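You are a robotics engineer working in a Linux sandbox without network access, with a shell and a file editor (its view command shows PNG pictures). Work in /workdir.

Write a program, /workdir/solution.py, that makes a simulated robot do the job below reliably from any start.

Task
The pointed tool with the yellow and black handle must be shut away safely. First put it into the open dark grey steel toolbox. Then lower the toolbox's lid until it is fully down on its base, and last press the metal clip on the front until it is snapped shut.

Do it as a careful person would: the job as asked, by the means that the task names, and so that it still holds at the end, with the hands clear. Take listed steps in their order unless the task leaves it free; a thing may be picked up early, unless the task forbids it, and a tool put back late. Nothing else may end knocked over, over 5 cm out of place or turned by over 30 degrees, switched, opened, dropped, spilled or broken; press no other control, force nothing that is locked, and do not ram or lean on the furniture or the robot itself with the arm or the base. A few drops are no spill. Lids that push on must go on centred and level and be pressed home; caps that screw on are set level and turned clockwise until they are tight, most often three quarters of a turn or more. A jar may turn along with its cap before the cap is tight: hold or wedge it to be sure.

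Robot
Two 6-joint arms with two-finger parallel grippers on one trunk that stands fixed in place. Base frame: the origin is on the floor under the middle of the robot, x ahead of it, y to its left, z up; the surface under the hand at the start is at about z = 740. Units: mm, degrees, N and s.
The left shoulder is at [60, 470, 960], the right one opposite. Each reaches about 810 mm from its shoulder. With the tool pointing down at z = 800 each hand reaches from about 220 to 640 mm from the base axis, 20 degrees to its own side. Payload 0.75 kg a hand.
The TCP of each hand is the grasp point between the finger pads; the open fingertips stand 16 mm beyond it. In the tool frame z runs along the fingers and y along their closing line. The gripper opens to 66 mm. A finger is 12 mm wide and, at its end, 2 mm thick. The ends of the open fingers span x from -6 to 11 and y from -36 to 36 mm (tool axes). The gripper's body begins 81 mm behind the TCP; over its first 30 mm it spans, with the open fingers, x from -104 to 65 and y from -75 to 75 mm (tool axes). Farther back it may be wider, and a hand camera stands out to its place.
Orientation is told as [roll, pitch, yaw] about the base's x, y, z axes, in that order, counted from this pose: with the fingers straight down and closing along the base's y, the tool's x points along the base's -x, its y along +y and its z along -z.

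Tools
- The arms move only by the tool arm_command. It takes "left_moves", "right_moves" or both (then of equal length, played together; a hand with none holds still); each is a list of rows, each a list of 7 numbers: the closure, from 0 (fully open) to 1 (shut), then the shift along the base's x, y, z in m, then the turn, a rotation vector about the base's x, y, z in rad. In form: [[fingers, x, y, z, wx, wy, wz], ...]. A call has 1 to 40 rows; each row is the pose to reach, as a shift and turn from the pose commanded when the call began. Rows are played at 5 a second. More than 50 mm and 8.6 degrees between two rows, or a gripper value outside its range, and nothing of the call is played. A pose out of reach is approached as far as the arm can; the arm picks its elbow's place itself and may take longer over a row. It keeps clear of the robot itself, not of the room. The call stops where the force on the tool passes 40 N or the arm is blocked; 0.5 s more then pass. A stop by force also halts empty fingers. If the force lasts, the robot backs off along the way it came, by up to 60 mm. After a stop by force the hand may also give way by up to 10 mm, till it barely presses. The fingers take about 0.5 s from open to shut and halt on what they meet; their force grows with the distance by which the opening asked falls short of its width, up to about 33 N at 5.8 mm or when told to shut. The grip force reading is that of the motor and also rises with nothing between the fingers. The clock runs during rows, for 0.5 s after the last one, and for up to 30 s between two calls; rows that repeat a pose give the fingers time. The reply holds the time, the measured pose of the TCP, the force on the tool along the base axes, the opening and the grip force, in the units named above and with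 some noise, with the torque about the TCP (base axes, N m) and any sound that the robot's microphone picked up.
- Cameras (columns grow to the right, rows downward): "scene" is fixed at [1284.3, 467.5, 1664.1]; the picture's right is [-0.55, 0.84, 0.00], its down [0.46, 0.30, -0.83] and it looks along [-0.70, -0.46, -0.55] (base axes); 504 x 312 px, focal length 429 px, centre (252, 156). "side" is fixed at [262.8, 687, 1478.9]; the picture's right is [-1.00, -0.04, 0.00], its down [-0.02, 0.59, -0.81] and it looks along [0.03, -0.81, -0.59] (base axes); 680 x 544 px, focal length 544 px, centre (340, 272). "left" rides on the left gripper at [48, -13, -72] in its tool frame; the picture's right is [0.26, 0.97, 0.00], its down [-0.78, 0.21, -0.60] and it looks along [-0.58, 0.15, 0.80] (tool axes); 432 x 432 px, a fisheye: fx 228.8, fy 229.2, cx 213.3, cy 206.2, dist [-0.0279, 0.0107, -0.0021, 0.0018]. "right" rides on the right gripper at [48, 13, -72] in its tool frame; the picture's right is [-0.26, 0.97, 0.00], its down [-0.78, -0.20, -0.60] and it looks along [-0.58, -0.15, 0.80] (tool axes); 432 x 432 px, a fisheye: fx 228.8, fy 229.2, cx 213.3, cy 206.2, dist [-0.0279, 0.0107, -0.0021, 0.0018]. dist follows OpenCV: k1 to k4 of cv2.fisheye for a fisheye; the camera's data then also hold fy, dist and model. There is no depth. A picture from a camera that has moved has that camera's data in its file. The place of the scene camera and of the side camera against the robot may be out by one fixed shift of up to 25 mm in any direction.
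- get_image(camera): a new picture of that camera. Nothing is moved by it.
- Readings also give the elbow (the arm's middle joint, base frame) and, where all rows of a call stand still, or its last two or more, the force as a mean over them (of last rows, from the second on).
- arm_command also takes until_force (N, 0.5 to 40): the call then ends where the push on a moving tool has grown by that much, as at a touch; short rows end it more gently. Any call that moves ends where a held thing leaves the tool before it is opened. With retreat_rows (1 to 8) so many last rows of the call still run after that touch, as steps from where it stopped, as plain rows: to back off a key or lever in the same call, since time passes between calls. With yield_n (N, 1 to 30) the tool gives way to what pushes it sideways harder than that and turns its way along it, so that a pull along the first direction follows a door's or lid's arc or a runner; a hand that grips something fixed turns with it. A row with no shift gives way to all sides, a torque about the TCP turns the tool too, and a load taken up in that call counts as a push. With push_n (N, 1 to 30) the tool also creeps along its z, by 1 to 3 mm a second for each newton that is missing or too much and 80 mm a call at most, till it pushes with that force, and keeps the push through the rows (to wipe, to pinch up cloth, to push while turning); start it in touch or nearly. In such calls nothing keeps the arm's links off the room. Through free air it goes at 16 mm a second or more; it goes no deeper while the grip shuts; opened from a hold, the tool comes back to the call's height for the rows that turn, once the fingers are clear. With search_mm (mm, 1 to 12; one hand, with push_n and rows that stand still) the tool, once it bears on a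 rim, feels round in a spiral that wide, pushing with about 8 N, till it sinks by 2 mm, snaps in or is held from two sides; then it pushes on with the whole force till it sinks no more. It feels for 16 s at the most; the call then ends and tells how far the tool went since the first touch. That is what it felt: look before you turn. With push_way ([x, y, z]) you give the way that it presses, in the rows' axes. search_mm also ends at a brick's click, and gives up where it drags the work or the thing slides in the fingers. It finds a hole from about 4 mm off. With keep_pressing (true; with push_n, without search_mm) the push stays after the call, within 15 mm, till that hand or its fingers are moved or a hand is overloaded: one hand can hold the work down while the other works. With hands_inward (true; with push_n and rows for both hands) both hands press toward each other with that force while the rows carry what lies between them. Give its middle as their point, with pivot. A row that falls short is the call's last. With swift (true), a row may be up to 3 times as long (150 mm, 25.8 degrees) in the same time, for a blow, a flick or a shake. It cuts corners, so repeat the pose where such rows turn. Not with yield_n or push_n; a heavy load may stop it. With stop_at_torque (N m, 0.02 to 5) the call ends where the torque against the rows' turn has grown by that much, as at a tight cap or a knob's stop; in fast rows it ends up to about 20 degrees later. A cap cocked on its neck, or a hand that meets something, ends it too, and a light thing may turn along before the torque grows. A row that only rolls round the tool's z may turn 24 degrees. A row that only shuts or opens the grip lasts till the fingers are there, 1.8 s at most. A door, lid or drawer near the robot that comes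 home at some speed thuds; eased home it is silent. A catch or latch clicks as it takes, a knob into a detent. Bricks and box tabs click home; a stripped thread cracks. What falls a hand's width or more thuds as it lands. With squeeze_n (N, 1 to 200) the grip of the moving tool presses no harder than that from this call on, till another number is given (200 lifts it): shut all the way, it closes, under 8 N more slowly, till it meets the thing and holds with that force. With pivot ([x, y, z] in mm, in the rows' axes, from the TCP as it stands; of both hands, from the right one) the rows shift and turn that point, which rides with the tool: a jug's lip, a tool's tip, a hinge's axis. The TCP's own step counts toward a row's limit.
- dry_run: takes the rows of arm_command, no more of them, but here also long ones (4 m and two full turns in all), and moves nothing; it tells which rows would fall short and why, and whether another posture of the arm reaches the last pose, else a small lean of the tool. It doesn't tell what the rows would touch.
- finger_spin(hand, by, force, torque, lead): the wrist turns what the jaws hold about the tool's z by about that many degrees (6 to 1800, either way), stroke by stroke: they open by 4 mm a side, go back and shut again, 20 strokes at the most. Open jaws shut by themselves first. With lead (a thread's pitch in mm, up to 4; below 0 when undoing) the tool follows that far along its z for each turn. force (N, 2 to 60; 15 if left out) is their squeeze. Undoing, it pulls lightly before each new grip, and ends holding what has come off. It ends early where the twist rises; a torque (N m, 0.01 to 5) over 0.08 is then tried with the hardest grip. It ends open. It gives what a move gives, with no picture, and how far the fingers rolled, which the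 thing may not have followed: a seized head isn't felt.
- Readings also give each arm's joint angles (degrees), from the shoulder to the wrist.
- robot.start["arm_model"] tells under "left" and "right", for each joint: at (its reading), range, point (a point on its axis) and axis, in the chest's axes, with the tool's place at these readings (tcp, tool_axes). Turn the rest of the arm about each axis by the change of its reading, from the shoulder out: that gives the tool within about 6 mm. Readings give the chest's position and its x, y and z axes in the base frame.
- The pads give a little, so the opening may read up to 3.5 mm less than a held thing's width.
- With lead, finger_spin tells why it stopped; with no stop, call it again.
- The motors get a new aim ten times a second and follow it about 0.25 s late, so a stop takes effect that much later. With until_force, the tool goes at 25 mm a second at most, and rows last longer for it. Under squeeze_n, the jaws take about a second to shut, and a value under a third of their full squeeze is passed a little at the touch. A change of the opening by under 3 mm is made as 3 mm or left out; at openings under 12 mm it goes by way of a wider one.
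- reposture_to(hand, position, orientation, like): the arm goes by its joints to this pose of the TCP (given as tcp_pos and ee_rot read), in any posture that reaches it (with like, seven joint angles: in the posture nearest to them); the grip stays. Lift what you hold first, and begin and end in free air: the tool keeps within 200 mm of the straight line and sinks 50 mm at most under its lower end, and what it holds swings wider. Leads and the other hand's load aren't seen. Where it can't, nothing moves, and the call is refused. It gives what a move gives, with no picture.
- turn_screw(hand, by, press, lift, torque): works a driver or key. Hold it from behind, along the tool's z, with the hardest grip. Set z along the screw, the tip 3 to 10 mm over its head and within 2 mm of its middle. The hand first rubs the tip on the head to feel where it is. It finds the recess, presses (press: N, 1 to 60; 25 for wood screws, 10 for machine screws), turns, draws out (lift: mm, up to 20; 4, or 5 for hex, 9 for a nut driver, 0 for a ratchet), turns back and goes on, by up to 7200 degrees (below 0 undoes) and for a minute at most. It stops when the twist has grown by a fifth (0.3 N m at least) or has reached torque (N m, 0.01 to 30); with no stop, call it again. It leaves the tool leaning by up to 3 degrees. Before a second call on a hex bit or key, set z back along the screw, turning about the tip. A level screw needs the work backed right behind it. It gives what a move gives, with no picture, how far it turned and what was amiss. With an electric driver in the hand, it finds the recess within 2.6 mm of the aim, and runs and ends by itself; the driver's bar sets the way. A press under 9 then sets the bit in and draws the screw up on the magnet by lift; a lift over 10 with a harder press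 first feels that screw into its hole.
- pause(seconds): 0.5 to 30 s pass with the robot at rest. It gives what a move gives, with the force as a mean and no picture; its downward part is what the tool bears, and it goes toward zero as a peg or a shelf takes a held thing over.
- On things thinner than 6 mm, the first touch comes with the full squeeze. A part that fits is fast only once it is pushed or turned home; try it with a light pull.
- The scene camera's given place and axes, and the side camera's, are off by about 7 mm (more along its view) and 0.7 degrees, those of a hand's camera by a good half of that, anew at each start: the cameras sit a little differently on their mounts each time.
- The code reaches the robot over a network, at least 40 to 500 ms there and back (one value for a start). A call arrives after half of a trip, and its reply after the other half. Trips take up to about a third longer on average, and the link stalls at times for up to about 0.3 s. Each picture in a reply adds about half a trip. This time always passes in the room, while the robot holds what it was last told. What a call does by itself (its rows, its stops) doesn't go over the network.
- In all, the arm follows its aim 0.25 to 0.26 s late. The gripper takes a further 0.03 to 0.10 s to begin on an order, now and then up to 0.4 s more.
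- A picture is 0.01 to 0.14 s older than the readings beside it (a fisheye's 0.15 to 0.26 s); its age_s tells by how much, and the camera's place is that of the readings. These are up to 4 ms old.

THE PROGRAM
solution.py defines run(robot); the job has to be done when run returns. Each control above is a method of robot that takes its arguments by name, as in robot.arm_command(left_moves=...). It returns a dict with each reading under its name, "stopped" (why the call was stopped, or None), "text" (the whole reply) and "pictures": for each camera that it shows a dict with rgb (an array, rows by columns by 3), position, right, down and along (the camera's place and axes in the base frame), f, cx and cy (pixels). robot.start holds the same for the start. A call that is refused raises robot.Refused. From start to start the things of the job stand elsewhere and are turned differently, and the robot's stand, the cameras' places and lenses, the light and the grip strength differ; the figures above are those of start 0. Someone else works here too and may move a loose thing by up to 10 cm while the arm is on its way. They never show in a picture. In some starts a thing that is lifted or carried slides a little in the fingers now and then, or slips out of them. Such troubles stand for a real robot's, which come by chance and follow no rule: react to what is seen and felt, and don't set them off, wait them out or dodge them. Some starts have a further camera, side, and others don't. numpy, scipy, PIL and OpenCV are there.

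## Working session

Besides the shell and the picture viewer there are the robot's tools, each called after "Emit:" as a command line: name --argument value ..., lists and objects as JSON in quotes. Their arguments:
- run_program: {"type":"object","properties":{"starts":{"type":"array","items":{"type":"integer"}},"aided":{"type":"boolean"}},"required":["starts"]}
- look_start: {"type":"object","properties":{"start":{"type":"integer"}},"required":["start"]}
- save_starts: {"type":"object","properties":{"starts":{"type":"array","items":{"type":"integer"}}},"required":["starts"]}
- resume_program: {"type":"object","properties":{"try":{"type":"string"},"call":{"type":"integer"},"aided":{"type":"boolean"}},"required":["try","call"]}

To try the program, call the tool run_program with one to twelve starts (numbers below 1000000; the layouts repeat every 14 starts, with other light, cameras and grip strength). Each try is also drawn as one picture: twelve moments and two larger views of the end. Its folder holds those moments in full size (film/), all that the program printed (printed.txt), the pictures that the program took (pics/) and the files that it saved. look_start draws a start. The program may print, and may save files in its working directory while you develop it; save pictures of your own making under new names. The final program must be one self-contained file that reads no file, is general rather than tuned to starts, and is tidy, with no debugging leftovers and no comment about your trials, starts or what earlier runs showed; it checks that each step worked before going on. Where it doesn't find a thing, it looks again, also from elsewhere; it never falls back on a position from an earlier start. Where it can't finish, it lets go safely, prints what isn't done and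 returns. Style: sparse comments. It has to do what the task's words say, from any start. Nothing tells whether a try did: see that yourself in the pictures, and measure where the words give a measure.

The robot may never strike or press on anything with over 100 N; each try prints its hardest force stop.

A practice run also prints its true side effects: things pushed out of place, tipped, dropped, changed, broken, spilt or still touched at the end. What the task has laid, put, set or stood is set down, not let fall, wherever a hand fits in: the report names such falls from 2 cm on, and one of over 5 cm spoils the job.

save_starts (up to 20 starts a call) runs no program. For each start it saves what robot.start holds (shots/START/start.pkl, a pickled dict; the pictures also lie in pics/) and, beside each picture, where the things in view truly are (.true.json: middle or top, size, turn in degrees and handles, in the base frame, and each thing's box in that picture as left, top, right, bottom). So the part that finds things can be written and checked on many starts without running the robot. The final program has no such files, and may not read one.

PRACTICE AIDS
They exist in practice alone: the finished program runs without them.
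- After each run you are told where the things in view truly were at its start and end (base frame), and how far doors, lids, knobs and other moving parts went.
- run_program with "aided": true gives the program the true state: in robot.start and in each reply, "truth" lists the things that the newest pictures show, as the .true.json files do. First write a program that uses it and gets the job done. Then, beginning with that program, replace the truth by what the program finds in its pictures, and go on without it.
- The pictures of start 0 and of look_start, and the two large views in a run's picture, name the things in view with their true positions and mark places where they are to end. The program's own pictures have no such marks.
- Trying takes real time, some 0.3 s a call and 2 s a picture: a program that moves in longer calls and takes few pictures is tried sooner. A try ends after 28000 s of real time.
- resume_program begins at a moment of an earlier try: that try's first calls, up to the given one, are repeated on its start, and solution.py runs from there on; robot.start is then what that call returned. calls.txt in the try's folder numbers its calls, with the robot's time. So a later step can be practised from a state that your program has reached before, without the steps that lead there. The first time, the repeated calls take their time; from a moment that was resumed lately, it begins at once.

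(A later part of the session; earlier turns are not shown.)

```bash
cd /workdir; cat > tab.py <<'E'
import pickle, json, glob, sys, numpy as np
for s in map(int,sys.argv[1:]):
    d=pickle.load(open(f'shots/{s}/start.pkl','rb'))
    print('==',s, list(d['pictures']), 'L',d['left_tcp_pos'],'R',d['right_tcp_pos'],'chest',d['chest position'], d['arm_model']['left']['point'][1], d['arm_model']['right']['point'][1])
    for c in ('scene','side'):
        if c in d['pictures']:
            p=d['pictures'][c]; print('   ',c,p['position'],p['along'],p['f'],p['rgb'].shape)
    th={}
    for f in glob.glob(f'shots/{s}/pics/*.true.json'):
        for t in json.load(open(f))['things']:
            t.pop('box',None); th[t['name']+str(t['centre'])]=t
    for t in th.values():
        print('     ',{k:v for k,v in t.items() if k not in('tilt','moves','shut_open')})
E
python3 tab.py 0 1 2 3 4 5 6 7 8 9 10 11 12 13 14 15
```

```text
== 0 ['scene', 'right', 'left', 'side'] L [285.5, 53.5, 1125.5] R [319.1, -270.4, 1128.0] chest [0.0, -0.0, 960.0] [60.0, 470.0, 0.0] [60.0, -470.0, 0.0]
    scene [1284.3  467.5 1664.1] [-0.6971 -0.4554 -0.5537] 428.6 (312, 504, 3)
    side [ 262.8  687.  1478.9] [ 0.0327 -0.8085 -0.5875] 544.4 (544, 680, 3)
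      {'name': 'punch-down tool', 'centre': [398.0, 190.0, 752.0], 'size': [150.0, 22.0, 24.0], 'yaw': 131.0, 'foot_top_z': [740.0, 764.0]}
      {'name': 'steel toolbox', 'centre': [483.0, -140.0, 807.0], 'size': [460.0, 210.0, 135.0], 'yaw': -125.0, 'foot_top_z': [740.0, 875.0]}
      {'name': 'steel toolbox lid', 'centre': [613.0, -231.0, 970.0], 'handles': [[659.0, -263.0, 955.0]], 'axis': [0.57, 0.82, 0.0], 'pivot': [569.0, -200.0, 876.0], 'now': 105.0}
      {'name': 'toolbox latch', 'centre': [319.0, -105.0, 809.0], 'handles': [[284.0, -81.0, 817.0]], 'axis': [-0.57, -0.82, 0.0], 'pivot': [357.0, -131.0, 800.0], 'now': 70.0}
      {'name': 'wire nut', 'centre': [354.0, -262.0, 755.0], 'size': [16.0, 16.0, 22.0], 'yaw': -119.0, 'foot_top_z': [744.0, 766.0]}
      {'name': 'wire nut', 'centre': [373.0, -234.0, 755.0], 'size': [16.0, 16.0, 22.0], 'yaw': -124.0, 'foot_top_z': [744.0, 766.0]}
      {'name': 'pull grip box', 'centre': [426.0, -192.0, 764.0], 'size': [80.0, 50.0, 40.0], 'yaw': -127.0, 'foot_top_z': [744.0, 784.0]}
      {'name': 'screwdriver', 'centre': [390.0, -144.0, 756.0], 'size': [190.0, 22.0, 24.0], 'yaw': -126.0, 'foot_top_z': [744.0, 768.0]}
      {'name': 'wall plate', 'centre': [506.0, -132.0, 747.0], 'size': [70.0, 114.0, 7.0], 'yaw': -123.0, 'foot_top_z': [744.0, 750.0]}
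== 1 ['scene', 'right', 'left', 'side'] L [286.5, 50.7, 1125.9] R [284.9, -209.7, 1127.8] chest [0.1, -0.1, 960.0] [60.0, 470.0, 0.0] [60.0, -470.0, 0.0]
    scene [ 907.8 -267.3 1697.5] [-0.5018  0.1998 -0.8416] 312.2 (312, 504, 3)
    side [1094.1  261.3 1969.5] [-0.5515 -0.2862 -0.7836] 747.3 (544, 680, 3)
      {'name': 'punch-down tool', 'centre': [409.0, 193.0, 752.0], 'size': [150.0, 22.0, 24.0], 'yaw': 50.0, 'foot_top_z': [740.0, 764.0]}
      {'name': 'steel toolbox', 'centre': [483.0, -140.0, 807.0], 'size': [460.0, 210.0, 135.0], 'yaw': -125.0, 'foot_top_z': [740.0, 875.0]}
      {'name': 'steel toolbox lid', 'centre': [613.0, -231.0, 970.0], 'handles': [[659.0, -263.0, 955.0]], 'axis': [0.57, 0.82, 0.0], 'pivot': [569.0, -200.0, 876.0], 'now': 105.0}
      {'name': 'toolbox latch', 'centre': [319.0, -105.0, 809.0], 'handles': [[284.0, -81.0, 817.0]], 'axis': [-0.57, -0.82, 0.0], 'pivot': [357.0, -131.0, 800.0], 'now': 70.0}
      {'name': 'wire nut', 'centre': [354.0, -262.0, 755.0], 'size': [16.0, 16.0, 22.0], 'yaw': -119.0, 'foot_top_z': [744.0, 766.0]}
      {'name': 'wire nut', 'centre': [373.0, -234.0, 755.0], 'size': [16.0, 16.0, 22.0], 'yaw': -124.0, 'foot_top_z': [744.0, 766.0]}
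      {'name': 'pull grip box', 'centre': [426.0, -192.0, 764.0], 'size': [80.0, 50.0, 40.0], 'yaw': -127.0, 'foot_top_z': [744.0, 784.0]}
      {'name': 'screwdriver', 'centre': [390.0, -144.0, 756.0], 'size': [190.0, 22.0, 24.0], 'yaw': -126.0, 'foot_top_z': [744.0, 768.0]}
      {'name': 'wall plate', 'centre': [506.0, -132.0, 747.0], 'size': [70.0, 114.0, 7.0], 'yaw': -123.0, 'foot_top_z': [744.0, 750.0]}
== 2 ['scene', 'right', 'left', 'side'] L [284.4, 58.3, 1125.4] R [279.7, -217.1, 1127.9] chest [0.0, -0.1, 959.8] [60.0, 470.0, 0.0] [60.0, -470.0, 0.0]
    scene [1239.2   96.1 1823.8] [-0.7037 -0.1694 -0.69  ] 428.6 (312, 504, 3)
    side [ 218.5  561.4 1589.7] [ 0.0518 -0.7173 -0.6949] 591.0 (544, 680, 3)
      {'name': 'punch-down tool', 'centre': [405.0, 162.0, 752.0], 'size': [150.0, 22.0, 24.0], 'yaw': 178.0, 'foot_top_z': [740.0, 764.0]}
      {'name': 'steel toolbox', 'centre': [451.0, -114.0, 807.0], 'size': [460.0, 210.0, 135.0], 'yaw': -130.0, 'foot_top_z': [740.0, 875.0]}
      {'name': 'steel toolbox lid', 'centre': [573.0, -215.0, 970.0], 'handles': [[617.0, -251.0, 955.0]], 'axis': [0.64, 0.77, 0.0], 'pivot': [532.0, -181.0, 876.0], 'now': 105.0}
      {'name': 'toolbox latch', 'centre': [291.0, -66.0, 809.0], 'handles': [[258.0, -39.0, 817.0]], 'axis': [-0.64, -0.77, 0.0], 'pivot': [326.0, -95.0, 800.0], 'now': 70.0}
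      {'name': 'wire nut', 'centre': [313.0, -225.0, 755.0], 'size': [16.0, 16.0, 22.0], 'yaw': -123.0, 'foot_top_z': [744.0, 766.0]}
      {'name': 'wire nut', 'centre': [334.0, -199.0, 755.0], 'size': [16.0, 16.0, 22.0], 'yaw': -128.0, 'foot_top_z': [744.0, 766.0]}
      {'name': 'pull grip box', 'centre': [390.0, -162.0, 764.0], 'size': [80.0, 50.0, 40.0], 'yaw': -132.0, 'foot_top_z': [744.0, 784.0]}
      {'name': 'screwdriver', 'centre': [358.0, -111.0, 756.0], 'size': [190.0, 22.0, 24.0], 'yaw': -131.0, 'foot_top_z': [744.0, 768.0]}
      {'name': 'outlet box', 'centre': [517.0, -35.0, 778.0], 'size': [58.0, 94.0, 68.0], 'yaw': -130.0, 'foot_top_z': [744.0, 812.0]}
      {'name': 'wall plate', 'centre': [475.0, -108.0, 747.0], 'size': [70.0, 114.0, 7.0], 'yaw': -127.0, 'foot_top_z': [744.0, 750.0]}
== 3 ['scene', 'right', 'left', 'side'] L [278.8, 81.8, 1125.9] R [312.8, -167.4, 1127.1] chest [-0.0, 0.0, 960.0] [60.0, 470.0, 0.0] [60.0, -470.0, 0.0]
    scene [ 952.9  340.  1999.3] [-0.429  -0.3202 -0.8447] 428.6 (312, 504, 3)
    side [ 170.3  839.3 1822.4] [ 0.0914 -0.7211 -0.6868] 747.3 (544, 680, 3)
      {'name': 'punch-down tool', 'centre': [467.0, 195.0, 752.0], 'size': [150.0, 22.0, 24.0], 'yaw': 4.0, 'foot_top_z': [740.0, 764.0]}
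      {'name': 'steel toolbox', 'centre': [461.0, -104.0, 807.0], 'size': [460.0, 210.0, 135.0], 'yaw': -127.0, 'foot_top_z': [740.0, 875.0]}
      {'name': 'steel toolbox lid', 'centre': [588.0, -200.0, 970.0], 'handles': [[632.0, -234.0, 955.0]], 'axis': [0.6, 0.8, 0.0], 'pivot': [545.0, -168.0, 876.0], 'now': 105.0}
      {'name': 'toolbox latch', 'centre': [299.0, -63.0, 809.0], 'handles': [[265.0, -37.0, 817.0]], 'axis': [-0.6, -0.8, 0.0], 'pivot': [336.0, -91.0, 800.0], 'now': 70.0}
      {'name': 'pull grip box', 'centre': [402.0, -154.0, 764.0], 'size': [80.0, 50.0, 40.0], 'yaw': -129.0, 'foot_top_z': [744.0, 784.0]}
      {'name': 'wire nut', 'centre': [328.0, -221.0, 755.0], 'size': [16.0, 16.0, 22.0], 'yaw': -121.0, 'foot_top_z': [744.0, 766.0]}
      {'name': 'screwdriver', 'centre': [368.0, -105.0, 756.0], 'size': [190.0, 22.0, 24.0], 'yaw': -128.0, 'foot_top_z': [744.0, 768.0]}
      {'name': 'wall plate', 'centre': [485.0, -97.0, 747.0], 'size': [70.0, 114.0, 7.0], 'yaw': -125.0, 'foot_top_z': [744.0, 750.0]}
      {'name': 'outlet box', 'centre': [523.0, -23.0, 778.0], 'size': [58.0, 94.0, 68.0], 'yaw': -127.0, 'foot_top_z': [744.0, 812.0]}
== 4 ['scene', 'right', 'left', 'side'] L [280.1, 77.0, 1126.6] R [322.7, -267.1, 1128.1] chest [0.1, -0.1, 959.8] [60.0, 470.0, 0.0] [60.0, -470.0, 0.0]
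    scene [ 786.9  431.8 1527.3] [-0.4953 -0.5297 -0.6885] 375.8 (312, 504, 3)
    side [1093.7  -22.5 1917.5] [-0.6308 -0.0014 -0.776 ] 747.3 (544, 680, 3)
      {'name': 'punch-down tool', 'centre': [408.0, 221.0, 752.0], 'size': [150.0, 22.0, 24.0], 'yaw': 153.0, 'foot_top_z': [740.0, 764.0]}
      {'name': 'steel toolbox', 'centre': [457.0, -105.0, 807.0], 'size': [460.0, 210.0, 135.0], 'yaw': -97.0, 'foot_top_z': [740.0, 875.0]}
      {'name': 'steel toolbox lid', 'centre': [615.0, -124.0, 970.0], 'handles': [[671.0, -130.0, 955.0]], 'axis': [0.12, 0.99, 0.0], 'pivot': [561.0, -117.0, 876.0], 'now': 105.0}
      {'name': 'toolbox latch', 'centre': [296.0, -152.0, 809.0], 'handles': [[254.0, -147.0, 817.0]], 'axis': [-0.12, -0.99, 0.0], 'pivot': [342.0, -157.0, 800.0], 'now': 70.0}
      {'name': 'wire nut', 'centre': [401.0, -274.0, 755.0], 'size': [16.0, 16.0, 22.0], 'yaw': -90.0, 'foot_top_z': [744.0, 766.0]}
      {'name': 'wire nut', 'centre': [405.0, -240.0, 755.0], 'size': [16.0, 16.0, 22.0], 'yaw': -96.0, 'foot_top_z': [744.0, 766.0]}
      {'name': 'pull grip box', 'centre': [432.0, -178.0, 764.0], 'size': [80.0, 50.0, 40.0], 'yaw': -99.0, 'foot_top_z': [744.0, 784.0]}
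      {'name': 'screwdriver', 'centre': [377.0, -153.0, 756.0], 'size': [190.0, 22.0, 24.0], 'yaw': -98.0, 'foot_top_z': [744.0, 768.0]}
      {'name': 'outlet box', 'centre': [469.0, -3.0, 778.0], 'size': [58.0, 94.0, 68.0], 'yaw': -97.0, 'foot_top_z': [744.0, 812.0]}
      {'name': 'cable tie roll', 'centre': [465.0, 70.0, 753.0], 'size': [60.0, 60.0, 19.0], 'yaw': -98.0, 'foot_top_z': [744.0, 763.0]}
      {'name': 'wall plate', 'centre': [474.0, -87.0, 747.0], 'size': [70.0, 114.0, 7.0], 'yaw': -94.0, 'foot_top_z': [744.0, 750.0]}
== 5 ['scene', 'right', 'left', 'side'] L [273.4, 99.1, 1126.4] R [297.1, -192.1, 1127.4] chest [-0.1, 0.0, 959.9] [60.0, 470.0, 0.0] [60.0, -470.0, 0.0]
    scene [ 964.  -121.8 1641.7] [-0.6136  0.0656 -0.7869] 341.9 (312, 504, 3)
    side [ 158.4  671.3 1440.7] [ 0.2894 -0.796  -0.5317] 586.5 (544, 680, 3)
      {'name': 'punch-down tool', 'centre': [460.0, 194.0, 752.0], 'size': [150.0, 22.0, 24.0], 'yaw': -7.0, 'foot_top_z': [740.0, 764.0]}
      {'name': 'steel toolbox', 'centre': [483.0, -90.0, 807.0], 'size': [460.0, 210.0, 135.0], 'yaw': -125.0, 'foot_top_z': [740.0, 875.0]}
      {'name': 'steel toolbox lid', 'centre': [613.0, -181.0, 970.0], 'handles': [[659.0, -213.0, 955.0]], 'axis': [0.57, 0.82, 0.0], 'pivot': [569.0, -150.0, 876.0], 'now': 105.0}
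      {'name': 'toolbox latch', 'centre': [319.0, -55.0, 809.0], 'handles': [[284.0, -31.0, 817.0]], 'axis': [-0.57, -0.82, 0.0], 'pivot': [357.0, -81.0, 800.0], 'now': 70.0}
      {'name': 'wire nut', 'centre': [354.0, -212.0, 755.0], 'size': [16.0, 16.0, 22.0], 'yaw': -119.0, 'foot_top_z': [744.0, 766.0]}
      {'name': 'wire nut', 'centre': [373.0, -184.0, 755.0], 'size': [16.0, 16.0, 22.0], 'yaw': -124.0, 'foot_top_z': [744.0, 766.0]}
      {'name': 'pull grip box', 'centre': [426.0, -142.0, 764.0], 'size': [80.0, 50.0, 40.0], 'yaw': -127.0, 'foot_top_z': [744.0, 784.0]}
      {'name': 'screwdriver', 'centre': [390.0, -94.0, 756.0], 'size': [190.0, 22.0, 24.0], 'yaw': -126.0, 'foot_top_z': [744.0, 768.0]}
      {'name': 'wall plate', 'centre': [506.0, -82.0, 747.0], 'size': [70.0, 114.0, 7.0], 'yaw': -123.0, 'foot_top_z': [744.0, 750.0]}
== 6 ['scene', 'right', 'left', 'side'] L [278.3, 83.3, 1126.6] R [266.5, -115.6, 1126.7] chest [0.0, 0.0, 959.9] [60.0, 470.0, 0.0] [60.0, -470.0, 0.0]
    scene [ 778.5  369.2 1694.1] [-0.4187 -0.4192 -0.8056] 412.9 (312, 504, 3)
    side [-156.1  589.8 1953.2] [ 0.4037 -0.4889 -0.7733] 747.3 (544, 680, 3)
      {'name': 'punch-down tool', 'centre': [379.0, 269.0, 752.0], 'size': [150.0, 22.0, 24.0], 'yaw': 167.0, 'foot_top_z': [740.0, 764.0]}
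      {'name': 'steel toolbox', 'centre': [483.0, -40.0, 807.0], 'size': [460.0, 210.0, 135.0], 'yaw': -125.0, 'foot_top_z': [740.0, 875.0]}
      {'name': 'steel toolbox lid', 'centre': [613.0, -131.0, 970.0], 'handles': [[659.0, -163.0, 955.0]], 'axis': [0.57, 0.82, 0.0], 'pivot': [569.0, -100.0, 876.0], 'now': 105.0}
      {'name': 'toolbox latch', 'centre': [319.0, -5.0, 809.0], 'handles': [[284.0, 19.0, 817.0]], 'axis': [-0.57, -0.82, 0.0], 'pivot': [357.0, -31.0, 800.0], 'now': 70.0}
      {'name': 'wire nut', 'centre': [354.0, -162.0, 755.0], 'size': [16.0, 16.0, 22.0], 'yaw': -119.0, 'foot_top_z': [744.0, 766.0]}
      {'name': 'wire nut', 'centre': [373.0, -134.0, 755.0], 'size': [16.0, 16.0, 22.0], 'yaw': -124.0, 'foot_top_z': [744.0, 766.0]}
      {'name': 'pull grip box', 'centre': [426.0, -92.0, 764.0], 'size': [80.0, 50.0, 40.0], 'yaw': -127.0, 'foot_top_z': [744.0, 784.0]}
      {'name': 'screwdriver', 'centre': [390.0, -44.0, 756.0], 'size': [190.0, 22.0, 24.0], 'yaw': -126.0, 'foot_top_z': [744.0, 768.0]}
      {'name': 'outlet box', 'centre': [542.0, 44.0, 778.0], 'size': [58.0, 94.0, 68.0], 'yaw': -125.0, 'foot_top_z': [744.0, 812.0]}
== 7 ['scene', 'right', 'left', 'side'] L [281.1, 73.3, 1126.9] R [312.1, -167.2, 1126.6] chest [0.0, -0.0, 960.0] [60.0, 470.0, 0.0] [60.0, -470.0, 0.0]
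    scene [1026.7  354.  1568.1] [-0.6215 -0.4485 -0.6423] 428.6 (312, 504, 3)
    side [ 308.4  721.6 1527.8] [ 0.0896 -0.7706 -0.631 ] 539.4 (544, 680, 3)
      {'name': 'punch-down tool', 'centre': [435.0, 249.0, 752.0], 'size': [150.0, 22.0, 24.0], 'yaw': 117.0, 'foot_top_z': [740.0, 764.0]}
      {'name': 'steel toolbox', 'centre': [533.0, -90.0, 807.0], 'size': [460.0, 210.0, 135.0], 'yaw': -125.0, 'foot_top_z': [740.0, 875.0]}
      {'name': 'steel toolbox lid', 'centre': [663.0, -181.0, 970.0], 'handles': [[709.0, -214.0, 955.0]], 'axis': [0.57, 0.82, 0.0], 'pivot': [619.0, -150.0, 876.0], 'now': 105.0}
      {'name': 'toolbox latch', 'centre': [369.0, -55.0, 809.0], 'handles': [[334.0, -31.0, 817.0]], 'axis': [-0.57, -0.82, 0.0], 'pivot': [407.0, -81.0, 800.0], 'now': 70.0}
      {'name': 'wire nut', 'centre': [404.0, -212.0, 755.0], 'size': [16.0, 16.0, 22.0], 'yaw': -119.0, 'foot_top_z': [744.0, 766.0]}
      {'name': 'wire nut', 'centre': [423.0, -184.0, 755.0], 'size': [16.0, 16.0, 22.0], 'yaw': -124.0, 'foot_top_z': [744.0, 766.0]}
      {'name': 'pull grip box', 'centre': [476.0, -142.0, 764.0], 'size': [80.0, 50.0, 40.0], 'yaw': -127.0, 'foot_top_z': [744.0, 784.0]}
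      {'name': 'screwdriver', 'centre': [440.0, -94.0, 756.0], 'size': [190.0, 22.0, 24.0], 'yaw': -126.0, 'foot_top_z': [744.0, 768.0]}
== 8 ['scene', 'right', 'left', 'side'] L [267.7, 113.4, 1126.9] R [313.5, -164.4, 1127.2] chest [0.0, -0.0, 960.0] [60.0, 470.0, 0.0] [60.0, -470.0, 0.0]
    scene [ 990.7  -58.4 1617.2] [-0.6486  0.0382 -0.7602] 354.5 (312, 504, 3)
    side [  99.5  825.7 1863.5] [ 0.1542 -0.6729 -0.7235] 747.3 (544, 680, 3)
      {'name': 'punch-down tool', 'centre': [412.0, 256.0, 752.0], 'size': [150.0, 22.0, 24.0], 'yaw': 7.0, 'foot_top_z': [740.0, 764.0]}
      {'name': 'steel toolbox', 'centre': [483.0, -40.0, 807.0], 'size': [460.0, 210.0, 135.0], 'yaw': -125.0, 'foot_top_z': [740.0, 875.0]}
      {'name': 'steel toolbox lid', 'centre': [613.0, -131.0, 970.0], 'handles': [[659.0, -164.0, 955.0]], 'axis': [0.57, 0.82, 0.0], 'pivot': [569.0, -100.0, 876.0], 'now': 105.0}
      {'name': 'toolbox latch', 'centre': [319.0, -5.0, 809.0], 'handles': [[285.0, 19.0, 817.0]], 'axis': [-0.57, -0.82, 0.0], 'pivot': [357.0, -31.0, 800.0], 'now': 70.0}
      {'name': 'wire nut', 'centre': [354.0, -162.0, 755.0], 'size': [16.0, 16.0, 22.0], 'yaw': -119.0, 'foot_top_z': [744.0, 766.0]}
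      {'name': 'wire nut', 'centre': [373.0, -134.0, 755.0], 'size': [16.0, 16.0, 22.0], 'yaw': -124.0, 'foot_top_z': [744.0, 766.0]}
      {'name': 'pull grip box', 'centre': [426.0, -92.0, 764.0], 'size': [80.0, 50.0, 40.0], 'yaw': -127.0, 'foot_top_z': [744.0, 784.0]}
      {'name': 'screwdriver', 'centre': [390.0, -44.0, 756.0], 'size': [190.0, 22.0, 24.0], 'yaw': -126.0, 'foot_top_z': [744.0, 768.0]}
      {'name': 'wall plate', 'centre': [506.0, -32.0, 747.0], 'size': [70.0, 114.0, 7.0], 'yaw': -123.0, 'foot_top_z': [744.0, 750.0]}
== 9 ['scene', 'right', 'left', 'side'] L [396.8, 470.5, 1122.6] R [300.1, -189.3, 1126.8] chest [-0.1, 0.0, 960.0] [60.0, 470.0, 0.0] [60.0, -470.0, 0.0]
    scene [1020.3  484.  1581.6] [-0.6543 -0.4695 -0.5928] 412.9 (312, 504, 3)
    side [  43.5  511.5 1795.2] [ 0.2489 -0.5712 -0.7821] 627.0 (544, 680, 3)
      {'name': 'punch-down tool', 'centre': [413.0, 198.0, 752.0], 'size': [150.0, 22.0, 24.0], 'yaw': 121.0, 'foot_top_z': [740.0, 764.0]}
      {'name': 'steel toolbox', 'centre': [483.0, -140.0, 807.0], 'size': [460.0, 210.0, 135.0], 'yaw': -125.0, 'foot_top_z': [740.0, 875.0]}
      {'name': 'steel toolbox lid', 'centre': [613.0, -231.0, 970.0], 'handles': [[659.0, -263.0, 955.0]], 'axis': [0.57, 0.82, 0.0], 'pivot': [569.0, -200.0, 876.0], 'now': 105.0}
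      {'name': 'toolbox latch', 'centre': [319.0, -105.0, 809.0], 'handles': [[284.0, -81.0, 817.0]], 'axis': [-0.57, -0.82, 0.0], 'pivot': [357.0, -131.0, 800.0], 'now': 70.0}
      {'name': 'wire nut', 'centre': [373.0, -234.0, 755.0], 'size': [16.0, 16.0, 22.0], 'yaw': -124.0, 'foot_top_z': [744.0, 766.0]}
      {'name': 'wire nut', 'centre': [354.0, -262.0, 755.0], 'size': [16.0, 16.0, 22.0], 'yaw': -119.0, 'foot_top_z': [744.0, 766.0]}
      {'name': 'pull grip box', 'centre': [426.0, -192.0, 764.0], 'size': [80.0, 50.0, 40.0], 'yaw': -127.0, 'foot_top_z': [744.0, 784.0]}
      {'name': 'screwdriver', 'centre': [390.0, -144.0, 756.0], 'size': [190.0, 22.0, 24.0], 'yaw': -126.0, 'foot_top_z': [744.0, 768.0]}
      {'name': 'white lead second plug', 'centre': [532.0, 473.0, 746.0], 'size': [14.0, 12.0, 40.0], 'yaw': 0.0, 'foot_top_z': [740.0, 752.0]}
      {'name': 'white lead first plug', 'centre': [572.0, 448.0, 746.0], 'size': [14.0, 12.0, 40.0], 'yaw': 0.0, 'foot_top_z': [740.0, 752.0]}
      {'name': 'green lead second plug', 'centre': [602.0, 473.0, 746.0], 'size': [14.0, 12.0, 40.0], 'yaw': 0.0, 'foot_top_z': [740.0, 752.0]}
      {'name': 'white test lead', 'centre': [551.0, 324.0, 743.0], 'corners': [[561.0, 217.0, 743.0], [572.0, 428.0, 746.0], [532.0, 453.0, 746.0], [540.0, 214.0, 743.0]], 'top_z': 746.0}
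      {'name': 'wall plate', 'centre': [506.0, -132.0, 747.0], 'size': [70.0, 114.0, 7.0], 'yaw': -123.0, 'foot_top_z': [744.0, 750.0]}
      {'name': 'cable stub', 'centre': [590.0, 582.0, 746.0], 'size': [14.0, 114.0, 12.0], 'yaw': -85.0, 'foot_top_z': [740.0, 752.0]}
== 10 ['scene', 'right', 'left', 'side'] L [277.1, 87.7, 1126.5] R [258.9, -130.4, 1127.2] chest [-0.0, -0.1, 959.9] [60.0, 470.0, 0.0] [60.0, -470.0, 0.0]
    scene [1071.9  790.2 1704.8] [-0.4798 -0.6351 -0.6053] 428.6 (312, 504, 3)
    side [ 153.2  512.2 1685.4] [ 0.2246 -0.5794 -0.7835] 566.8 (544, 680, 3)
      {'name': 'punch-down tool', 'centre': [471.0, 273.0, 752.0], 'size': [150.0, 22.0, 24.0], 'yaw': 159.0, 'foot_top_z': [740.0, 764.0]}
      {'name': 'steel toolbox', 'centre': [533.0, -40.0, 807.0], 'size': [460.0, 210.0, 135.0], 'yaw': -125.0, 'foot_top_z': [740.0, 875.0]}
      {'name': 'steel toolbox lid', 'centre': [663.0, -131.0, 970.0], 'handles': [[709.0, -163.0, 955.0]], 'axis': [0.57, 0.82, 0.0], 'pivot': [619.0, -100.0, 876.0], 'now': 105.0}
      {'name': 'toolbox latch', 'centre': [369.0, -5.0, 809.0], 'handles': [[334.0, 19.0, 817.0]], 'axis': [-0.57, -0.82, 0.0], 'pivot': [407.0, -31.0, 800.0], 'now': 70.0}
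      {'name': 'wire nut', 'centre': [404.0, -162.0, 755.0], 'size': [16.0, 16.0, 22.0], 'yaw': -119.0, 'foot_top_z': [744.0, 766.0]}
      {'name': 'wire nut', 'centre': [423.0, -134.0, 755.0], 'size': [16.0, 16.0, 22.0], 'yaw': -124.0, 'foot_top_z': [744.0, 766.0]}
      {'name': 'screwdriver', 'centre': [440.0, -44.0, 756.0], 'size': [190.0, 22.0, 24.0], 'yaw': -126.0, 'foot_top_z': [744.0, 768.0]}
      {'name': 'pull grip box', 'centre': [476.0, -92.0, 764.0], 'size': [80.0, 50.0, 40.0], 'yaw': -127.0, 'foot_top_z': [744.0, 784.0]}
== 11 ['scene', 'right', 'left', 'side'] L [283.0, 65.7, 1126.1] R [313.6, -163.7, 1127.1] chest [-0.0, 0.0, 960.1] [60.0, 470.0, 0.0] [60.0, -470.0, 0.0]
    scene [1201.6 -180.  1943.2] [-0.5906  0.1065 -0.7999] 428.6 (312, 504, 3)
    side [ 262.2  617.2 1557.6] [ 0.0888 -0.741  -0.6656] 567.5 (544, 680, 3)
      {'name': 'punch-down tool', 'centre': [469.0, 219.0, 752.0], 'size': [150.0, 22.0, 24.0], 'yaw': 3.0, 'foot_top_z': [740.0, 764.0]}
      {'name': 'steel toolbox', 'centre': [533.0, -90.0, 807.0], 'size': [460.0, 210.0, 135.0], 'yaw': -125.0, 'foot_top_z': [740.0, 875.0]}
      {'name': 'steel toolbox lid', 'centre': [663.0, -181.0, 970.0], 'handles': [[709.0, -214.0, 955.0]], 'axis': [0.57, 0.82, 0.0], 'pivot': [619.0, -150.0, 876.0], 'now': 105.0}
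      {'name': 'toolbox latch', 'centre': [369.0, -55.0, 809.0], 'handles': [[334.0, -31.0, 817.0]], 'axis': [-0.57, -0.82, 0.0], 'pivot': [407.0, -81.0, 800.0], 'now': 70.0}
      {'name': 'wire nut', 'centre': [404.0, -212.0, 755.0], 'size': [16.0, 16.0, 22.0], 'yaw': -119.0, 'foot_top_z': [744.0, 766.0]}
      {'name': 'wire nut', 'centre': [423.0, -184.0, 755.0], 'size': [16.0, 16.0, 22.0], 'yaw': -124.0, 'foot_top_z': [744.0, 766.0]}
      {'name': 'pull grip box', 'centre': [476.0, -142.0, 764.0], 'size': [80.0, 50.0, 40.0], 'yaw': -127.0, 'foot_top_z': [744.0, 784.0]}
      {'name': 'screwdriver', 'centre': [440.0, -94.0, 756.0], 'size': [190.0, 22.0, 24.0], 'yaw': -126.0, 'foot_top_z': [744.0, 768.0]}
== 12 ['scene', 'right', 'left', 'side'] L [287.1, 49.0, 1128.4] R [278.4, -219.4, 1128.5] chest [-0.0, -0.1, 959.9] [60.0, 470.0, 0.0] [60.0, -470.0, 0.0]
    scene [ 714.6 -510.8 1725.4] [-0.2846  0.3752 -0.8822] 306.1 (312, 504, 3)
    side [ 308.4  418.3 1727.1] [ 0.05   -0.5536 -0.8313] 598.8 (544, 680, 3)
      {'name': 'punch-down tool', 'centre': [447.0, 160.0, 752.0], 'size': [150.0, 22.0, 24.0], 'yaw': -158.0, 'foot_top_z': [740.0, 764.0]}
      {'name': 'steel toolbox', 'centre': [533.0, -140.0, 807.0], 'size': [460.0, 210.0, 135.0], 'yaw': -125.0, 'foot_top_z': [740.0, 875.0]}
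      {'name': 'steel toolbox lid', 'centre': [663.0, -231.0, 970.0], 'handles': [[709.0, -264.0, 955.0]], 'axis': [0.57, 0.82, 0.0], 'pivot': [619.0, -200.0, 876.0], 'now': 105.0}
      {'name': 'toolbox latch', 'centre': [369.0, -105.0, 809.0], 'handles': [[334.0, -81.0, 817.0]], 'axis': [-0.57, -0.82, 0.0], 'pivot': [407.0, -131.0, 800.0], 'now': 70.0}
      {'name': 'wire nut', 'centre': [404.0, -262.0, 755.0], 'size': [16.0, 16.0, 22.0], 'yaw': -119.0, 'foot_top_z': [744.0, 766.0]}
      {'name': 'wire nut', 'centre': [423.0, -234.0, 755.0], 'size': [16.0, 16.0, 22.0], 'yaw': -124.0, 'foot_top_z': [744.0, 766.0]}
      {'name': 'pull grip box', 'centre': [476.0, -192.0, 764.0], 'size': [80.0, 50.0, 40.0], 'yaw': -127.0, 'foot_top_z': [744.0, 784.0]}
      {'name': 'screwdriver', 'centre': [440.0, -144.0, 756.0], 'size': [190.0, 22.0, 24.0], 'yaw': -126.0, 'foot_top_z': [744.0, 768.0]}
== 13 ['scene', 'right', 'left', 'side'] L [396.2, 469.3, 1124.2] R [288.7, -206.2, 1128.1] chest [0.2, 0.0, 960.2] [60.0, 470.0, 0.0] [60.0, -470.0, 0.0]
    scene [ 916.5  286.9 1698.5] [-0.6262 -0.2487 -0.7389] 411.2 (312, 504, 3)
    side [1241.4  930.5 2125.8] [-0.4968 -0.5351 -0.6833] 747.3 (544, 680, 3)
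      {'name': 'punch-down tool', 'centre': [421.0, 246.0, 752.0], 'size': [150.0, 22.0, 24.0], 'yaw': 106.0, 'foot_top_z': [740.0, 764.0]}
      {'name': 'steel toolbox', 'centre': [446.0, -102.0, 807.0], 'size': [460.0, 210.0, 135.0], 'yaw': -108.0, 'foot_top_z': [740.0, 875.0]}
      {'name': 'steel toolbox lid', 'centre': [597.0, -151.0, 970.0], 'handles': [[651.0, -169.0, 955.0]], 'axis': [0.31, 0.95, 0.0], 'pivot': [546.0, -135.0, 876.0], 'now': 105.0}
      {'name': 'toolbox latch', 'centre': [279.0, -116.0, 809.0], 'handles': [[239.0, -103.0, 817.0]], 'axis': [-0.31, -0.95, 0.0], 'pivot': [323.0, -130.0, 800.0], 'now': 70.0}
      {'name': 'wire nut', 'centre': [368.0, -224.0, 755.0], 'size': [16.0, 16.0, 22.0], 'yaw': -107.0, 'foot_top_z': [744.0, 766.0]}
      {'name': 'wire nut', 'centre': [358.0, -256.0, 755.0], 'size': [16.0, 16.0, 22.0], 'yaw': -102.0, 'foot_top_z': [744.0, 766.0]}
      {'name': 'pull grip box', 'centre': [407.0, -169.0, 764.0], 'size': [80.0, 50.0, 40.0], 'yaw': -110.0, 'foot_top_z': [744.0, 784.0]}
      {'name': 'screwdriver', 'centre': [358.0, -133.0, 756.0], 'size': [190.0, 22.0, 24.0], 'yaw': -109.0, 'foot_top_z': [744.0, 768.0]}
      {'name': 'white lead second plug', 'centre': [532.0, 523.0, 746.0], 'size': [14.0, 12.0, 40.0], 'yaw': 0.0, 'foot_top_z': [740.0, 752.0]}
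      {'name': 'white lead first plug', 'centre': [572.0, 498.0, 746.0], 'size': [14.0, 12.0, 40.0], 'yaw': 0.0, 'foot_top_z': [740.0, 752.0]}
      {'name': 'white test lead', 'centre': [551.0, 374.0, 743.0], 'corners': [[561.0, 267.0, 743.0], [572.0, 478.0, 746.0], [532.0, 503.0, 746.0], [540.0, 264.0, 743.0]], 'top_z': 746.0}
      {'name': 'green lead second plug', 'centre': [602.0, 523.0, 746.0], 'size': [14.0, 12.0, 40.0], 'yaw': 0.0, 'foot_top_z': [740.0, 752.0]}
      {'name': 'wall plate', 'centre': [466.0, -87.0, 747.0], 'size': [70.0, 114.0, 7.0], 'yaw': -106.0, 'foot_top_z': [744.0, 750.0]}
== 14 ['scene', 'right', 'left', 'side'] L [397.0, 469.3, 1123.0] R [324.0, -265.1, 1127.7] chest [-0.0, -0.1, 960.1] [60.0, 470.0, 0.0] [60.0, -470.0, 0.0]
    scene [1318.5  156.6 1924.5] [-0.6998 -0.0978 -0.7076] 428.6 (312, 504, 3)
    side [1046.1  903.1 1751.2] [-0.4701 -0.6766 -0.5668] 747.3 (544, 680, 3)
      {'name': 'punch-down tool', 'centre': [398.0, 190.0, 752.0], 'size': [150.0, 22.0, 24.0], 'yaw': 131.0, 'foot_top_z': [740.0, 764.0]}
      {'name': 'steel toolbox', 'centre': [483.0, -140.0, 807.0], 'size': [460.0, 210.0, 135.0], 'yaw': -125.0, 'foot_top_z': [740.0, 875.0]}
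      {'name': 'steel toolbox lid', 'centre': [613.0, -231.0, 970.0], 'handles': [[659.0, -264.0, 955.0]], 'axis': [0.57, 0.82, 0.0], 'pivot': [569.0, -200.0, 876.0], 'now': 105.0}
      {'name': 'toolbox latch', 'centre': [319.0, -105.0, 809.0], 'handles': [[284.0, -81.0, 817.0]], 'axis': [-0.57, -0.82, 0.0], 'pivot': [357.0, -131.0, 800.0], 'now': 70.0}
      {'name': 'wire nut', 'centre': [354.0, -262.0, 755.0], 'size': [16.0, 16.0, 22.0], 'yaw': -119.0, 'foot_top_z': [744.0, 766.0]}
      {'name': 'wire nut', 'centre': [373.0, -234.0, 755.0], 'size': [16.0, 16.0, 22.0], 'yaw': -124.0, 'foot_top_z': [744.0, 766.0]}
      {'name': 'pull grip box', 'centre': [426.0, -192.0, 764.0], 'size': [80.0, 50.0, 40.0], 'yaw': -127.0, 'foot_top_z': [744.0, 784.0]}
      {'name': 'white lead second plug', 'centre': [532.0, 473.0, 746.0], 'size': [14.0, 12.0, 40.0], 'yaw': 0.0, 'foot_top_z': [740.0, 752.0]}
      {'name': 'screwdriver', 'centre': [390.0, -144.0, 756.0], 'size': [190.0, 22.0, 24.0], 'yaw': -126.0, 'foot_top_z': [744.0, 768.0]}
      {'name': 'white lead first plug', 'centre': [572.0, 448.0, 746.0], 'size': [14.0, 12.0, 40.0], 'yaw': 0.0, 'foot_top_z': [740.0, 752.0]}
      {'name': 'green lead second plug', 'centre': [602.0, 473.0, 746.0], 'size': [14.0, 12.0, 40.0], 'yaw': 0.0, 'foot_top_z': [740.0, 752.0]}
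      {'name': 'white test lead', 'centre': [551.0, 324.0, 743.0], 'corners': [[562.0, 217.0, 743.0], [572.0, 428.0, 746.0], [532.0, 453.0, 746.0], [540.0, 214.0, 743.0]], 'top_z': 746.0}
      {'name': 'wall plate', 'centre': [506.0, -132.0, 747.0], 'size': [70.0, 114.0, 7.0], 'yaw': -123.0, 'foot_top_z': [744.0, 750.0]}
      {'name': 'cable stub', 'centre': [590.0, 582.0, 746.0], 'size': [14.0, 114.0, 12.0], 'yaw': -86.0, 'foot_top_z': [740.0, 752.0]}
== 15 ['scene', 'right', 'left', 'side'] L [397.2, 470.1, 1123.3] R [320.9, -267.7, 1128.3] chest [-0.0, 0.1, 960.0] [60.0, 470.0, 0.0] [60.0, -470.0, 0.0]
    scene [1166.8  269.8 1520. ] [-0.8027 -0.2581 -0.5376] 384.2 (312, 504, 3)
    side [1516.9  954.7 1915. ] [-0.639  -0.5565 -0.531 ] 747.3 (544, 680, 3)
      {'name': 'punch-down tool', 'centre': [409.0, 193.0, 752.0], 'size': [150.0, 22.0, 24.0], 'yaw': 50.0, 'foot_top_z': [740.0, 764.0]}
      {'name': 'steel toolbox', 'centre': [483.0, -140.0, 807.0], 'size': [460.0, 210.0, 135.0], 'yaw': -125.0, 'foot_top_z': [740.0, 875.0]}
      {'name': 'steel toolbox lid', 'centre': [613.0, -231.0, 970.0], 'handles': [[659.0, -263.0, 955.0]], 'axis': [0.57, 0.82, 0.0], 'pivot': [569.0, -200.0, 876.0], 'now': 105.0}
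      {'name': 'toolbox latch', 'centre': [319.0, -105.0, 809.0], 'handles': [[284.0, -81.0, 817.0]], 'axis': [-0.57, -0.82, 0.0], 'pivot': [357.0, -131.0, 800.0], 'now': 70.0}
      {'name': 'wire nut', 'centre': [354.0, -262.0, 755.0], 'size': [16.0, 16.0, 22.0], 'yaw': -119.0, 'foot_top_z': [744.0, 766.0]}
      {'name': 'wire nut', 'centre': [373.0, -234.0, 755.0], 'size': [16.0, 16.0, 22.0], 'yaw': -124.0, 'foot_top_z': [744.0, 766.0]}
      {'name': 'pull grip box', 'centre': [426.0, -192.0, 764.0], 'size': [80.0, 50.0, 40.0], 'yaw': -127.0, 'foot_top_z': [744.0, 784.0]}
      {'name': 'white lead second plug', 'centre': [532.0, 473.0, 746.0], 'size': [14.0, 12.0, 40.0], 'yaw': 0.0, 'foot_top_z': [740.0, 752.0]}
      {'name': 'screwdriver', 'centre': [390.0, -144.0, 756.0], 'size': [190.0, 22.0, 24.0], 'yaw': -126.0, 'foot_top_z': [744.0, 768.0]}
      {'name': 'white lead first plug', 'centre': [572.0, 448.0, 746.0], 'size': [14.0, 12.0, 40.0], 'yaw': 0.0, 'foot_top_z': [740.0, 752.0]}
      {'name': 'green lead second plug', 'centre': [602.0, 473.0, 746.0], 'size': [14.0, 12.0, 40.0], 'yaw': 0.0, 'foot_top_z': [740.0, 752.0]}
      {'name': 'white test lead', 'centre': [551.0, 324.0, 743.0], 'corners': [[561.0, 217.0, 743.0], [572.0, 428.0, 746.0], [532.0, 453.0, 746.0], [540.0, 214.0, 743.0]], 'top_z': 746.0}
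      {'name': 'wall plate', 'centre': [506.0, -132.0, 747.0], 'size': [70.0, 114.0, 7.0], 'yaw': -123.0, 'foot_top_z': [744.0, 750.0]}
      {'name': 'cable stub', 'centre': [590.0, 582.0, 746.0], 'size': [14.0, 114.0, 12.0], 'yaw': -85.0, 'foot_top_z': [740.0, 752.0]}
```

```bash
cd /workdir; cat > mont.py <<'E'
import pickle, sys, numpy as np, cv2
def mont(imgs, cols, out, scale=1):
    h=max(i.shape[0] for i in imgs); w=max(i.shape[1] for i in imgs)
    rows=(len(imgs)+cols-1)//cols
    M=np.zeros((rows*h,cols*w,3),np.uint8)
    for k,i in enumerate(imgs):
        M[k//cols*h:k//cols*h+i.shape[0],k%cols*w:k%cols*w+i.shape[1]]=i
    if scale!=1: M=cv2.resize(M,None,fx=scale,fy=scale,interpolation=cv2.INTER_CUBIC)
    cv2.imwrite(out,M[:,:,::-1])
if __name__=='__main__':
    cam=sys.argv[1]; cols=int(sys.argv[2]); out=sys.argv[3]
    ims=[]
    for s in sys.argv[4:]:
        d=pickle.load(open(f'shots/{s}/start.pkl','rb'))
        if cam in d['pictures']:
            im=d['pictures'][cam]['rgb'].copy(); cv2.putText(im,s,(5,20),0,0.7,(0,255,0),2); ims.append(im)
    mont(ims,cols,out)
E
mkdir -p v; python3 mont.py scene 3 v/a.png 0 1 2 3 4 5 6 7 8 9 10 11; python3 mont.py side 3 v/b.png 1 2 3 4 5 6; python3 mont.py right 4 v/c.png 0 1 2 3 4 5 6 7;  python3 mont.py left 4 v/d.png 0 1 2 3 4 5 6 9
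```

```text
(no output)
```

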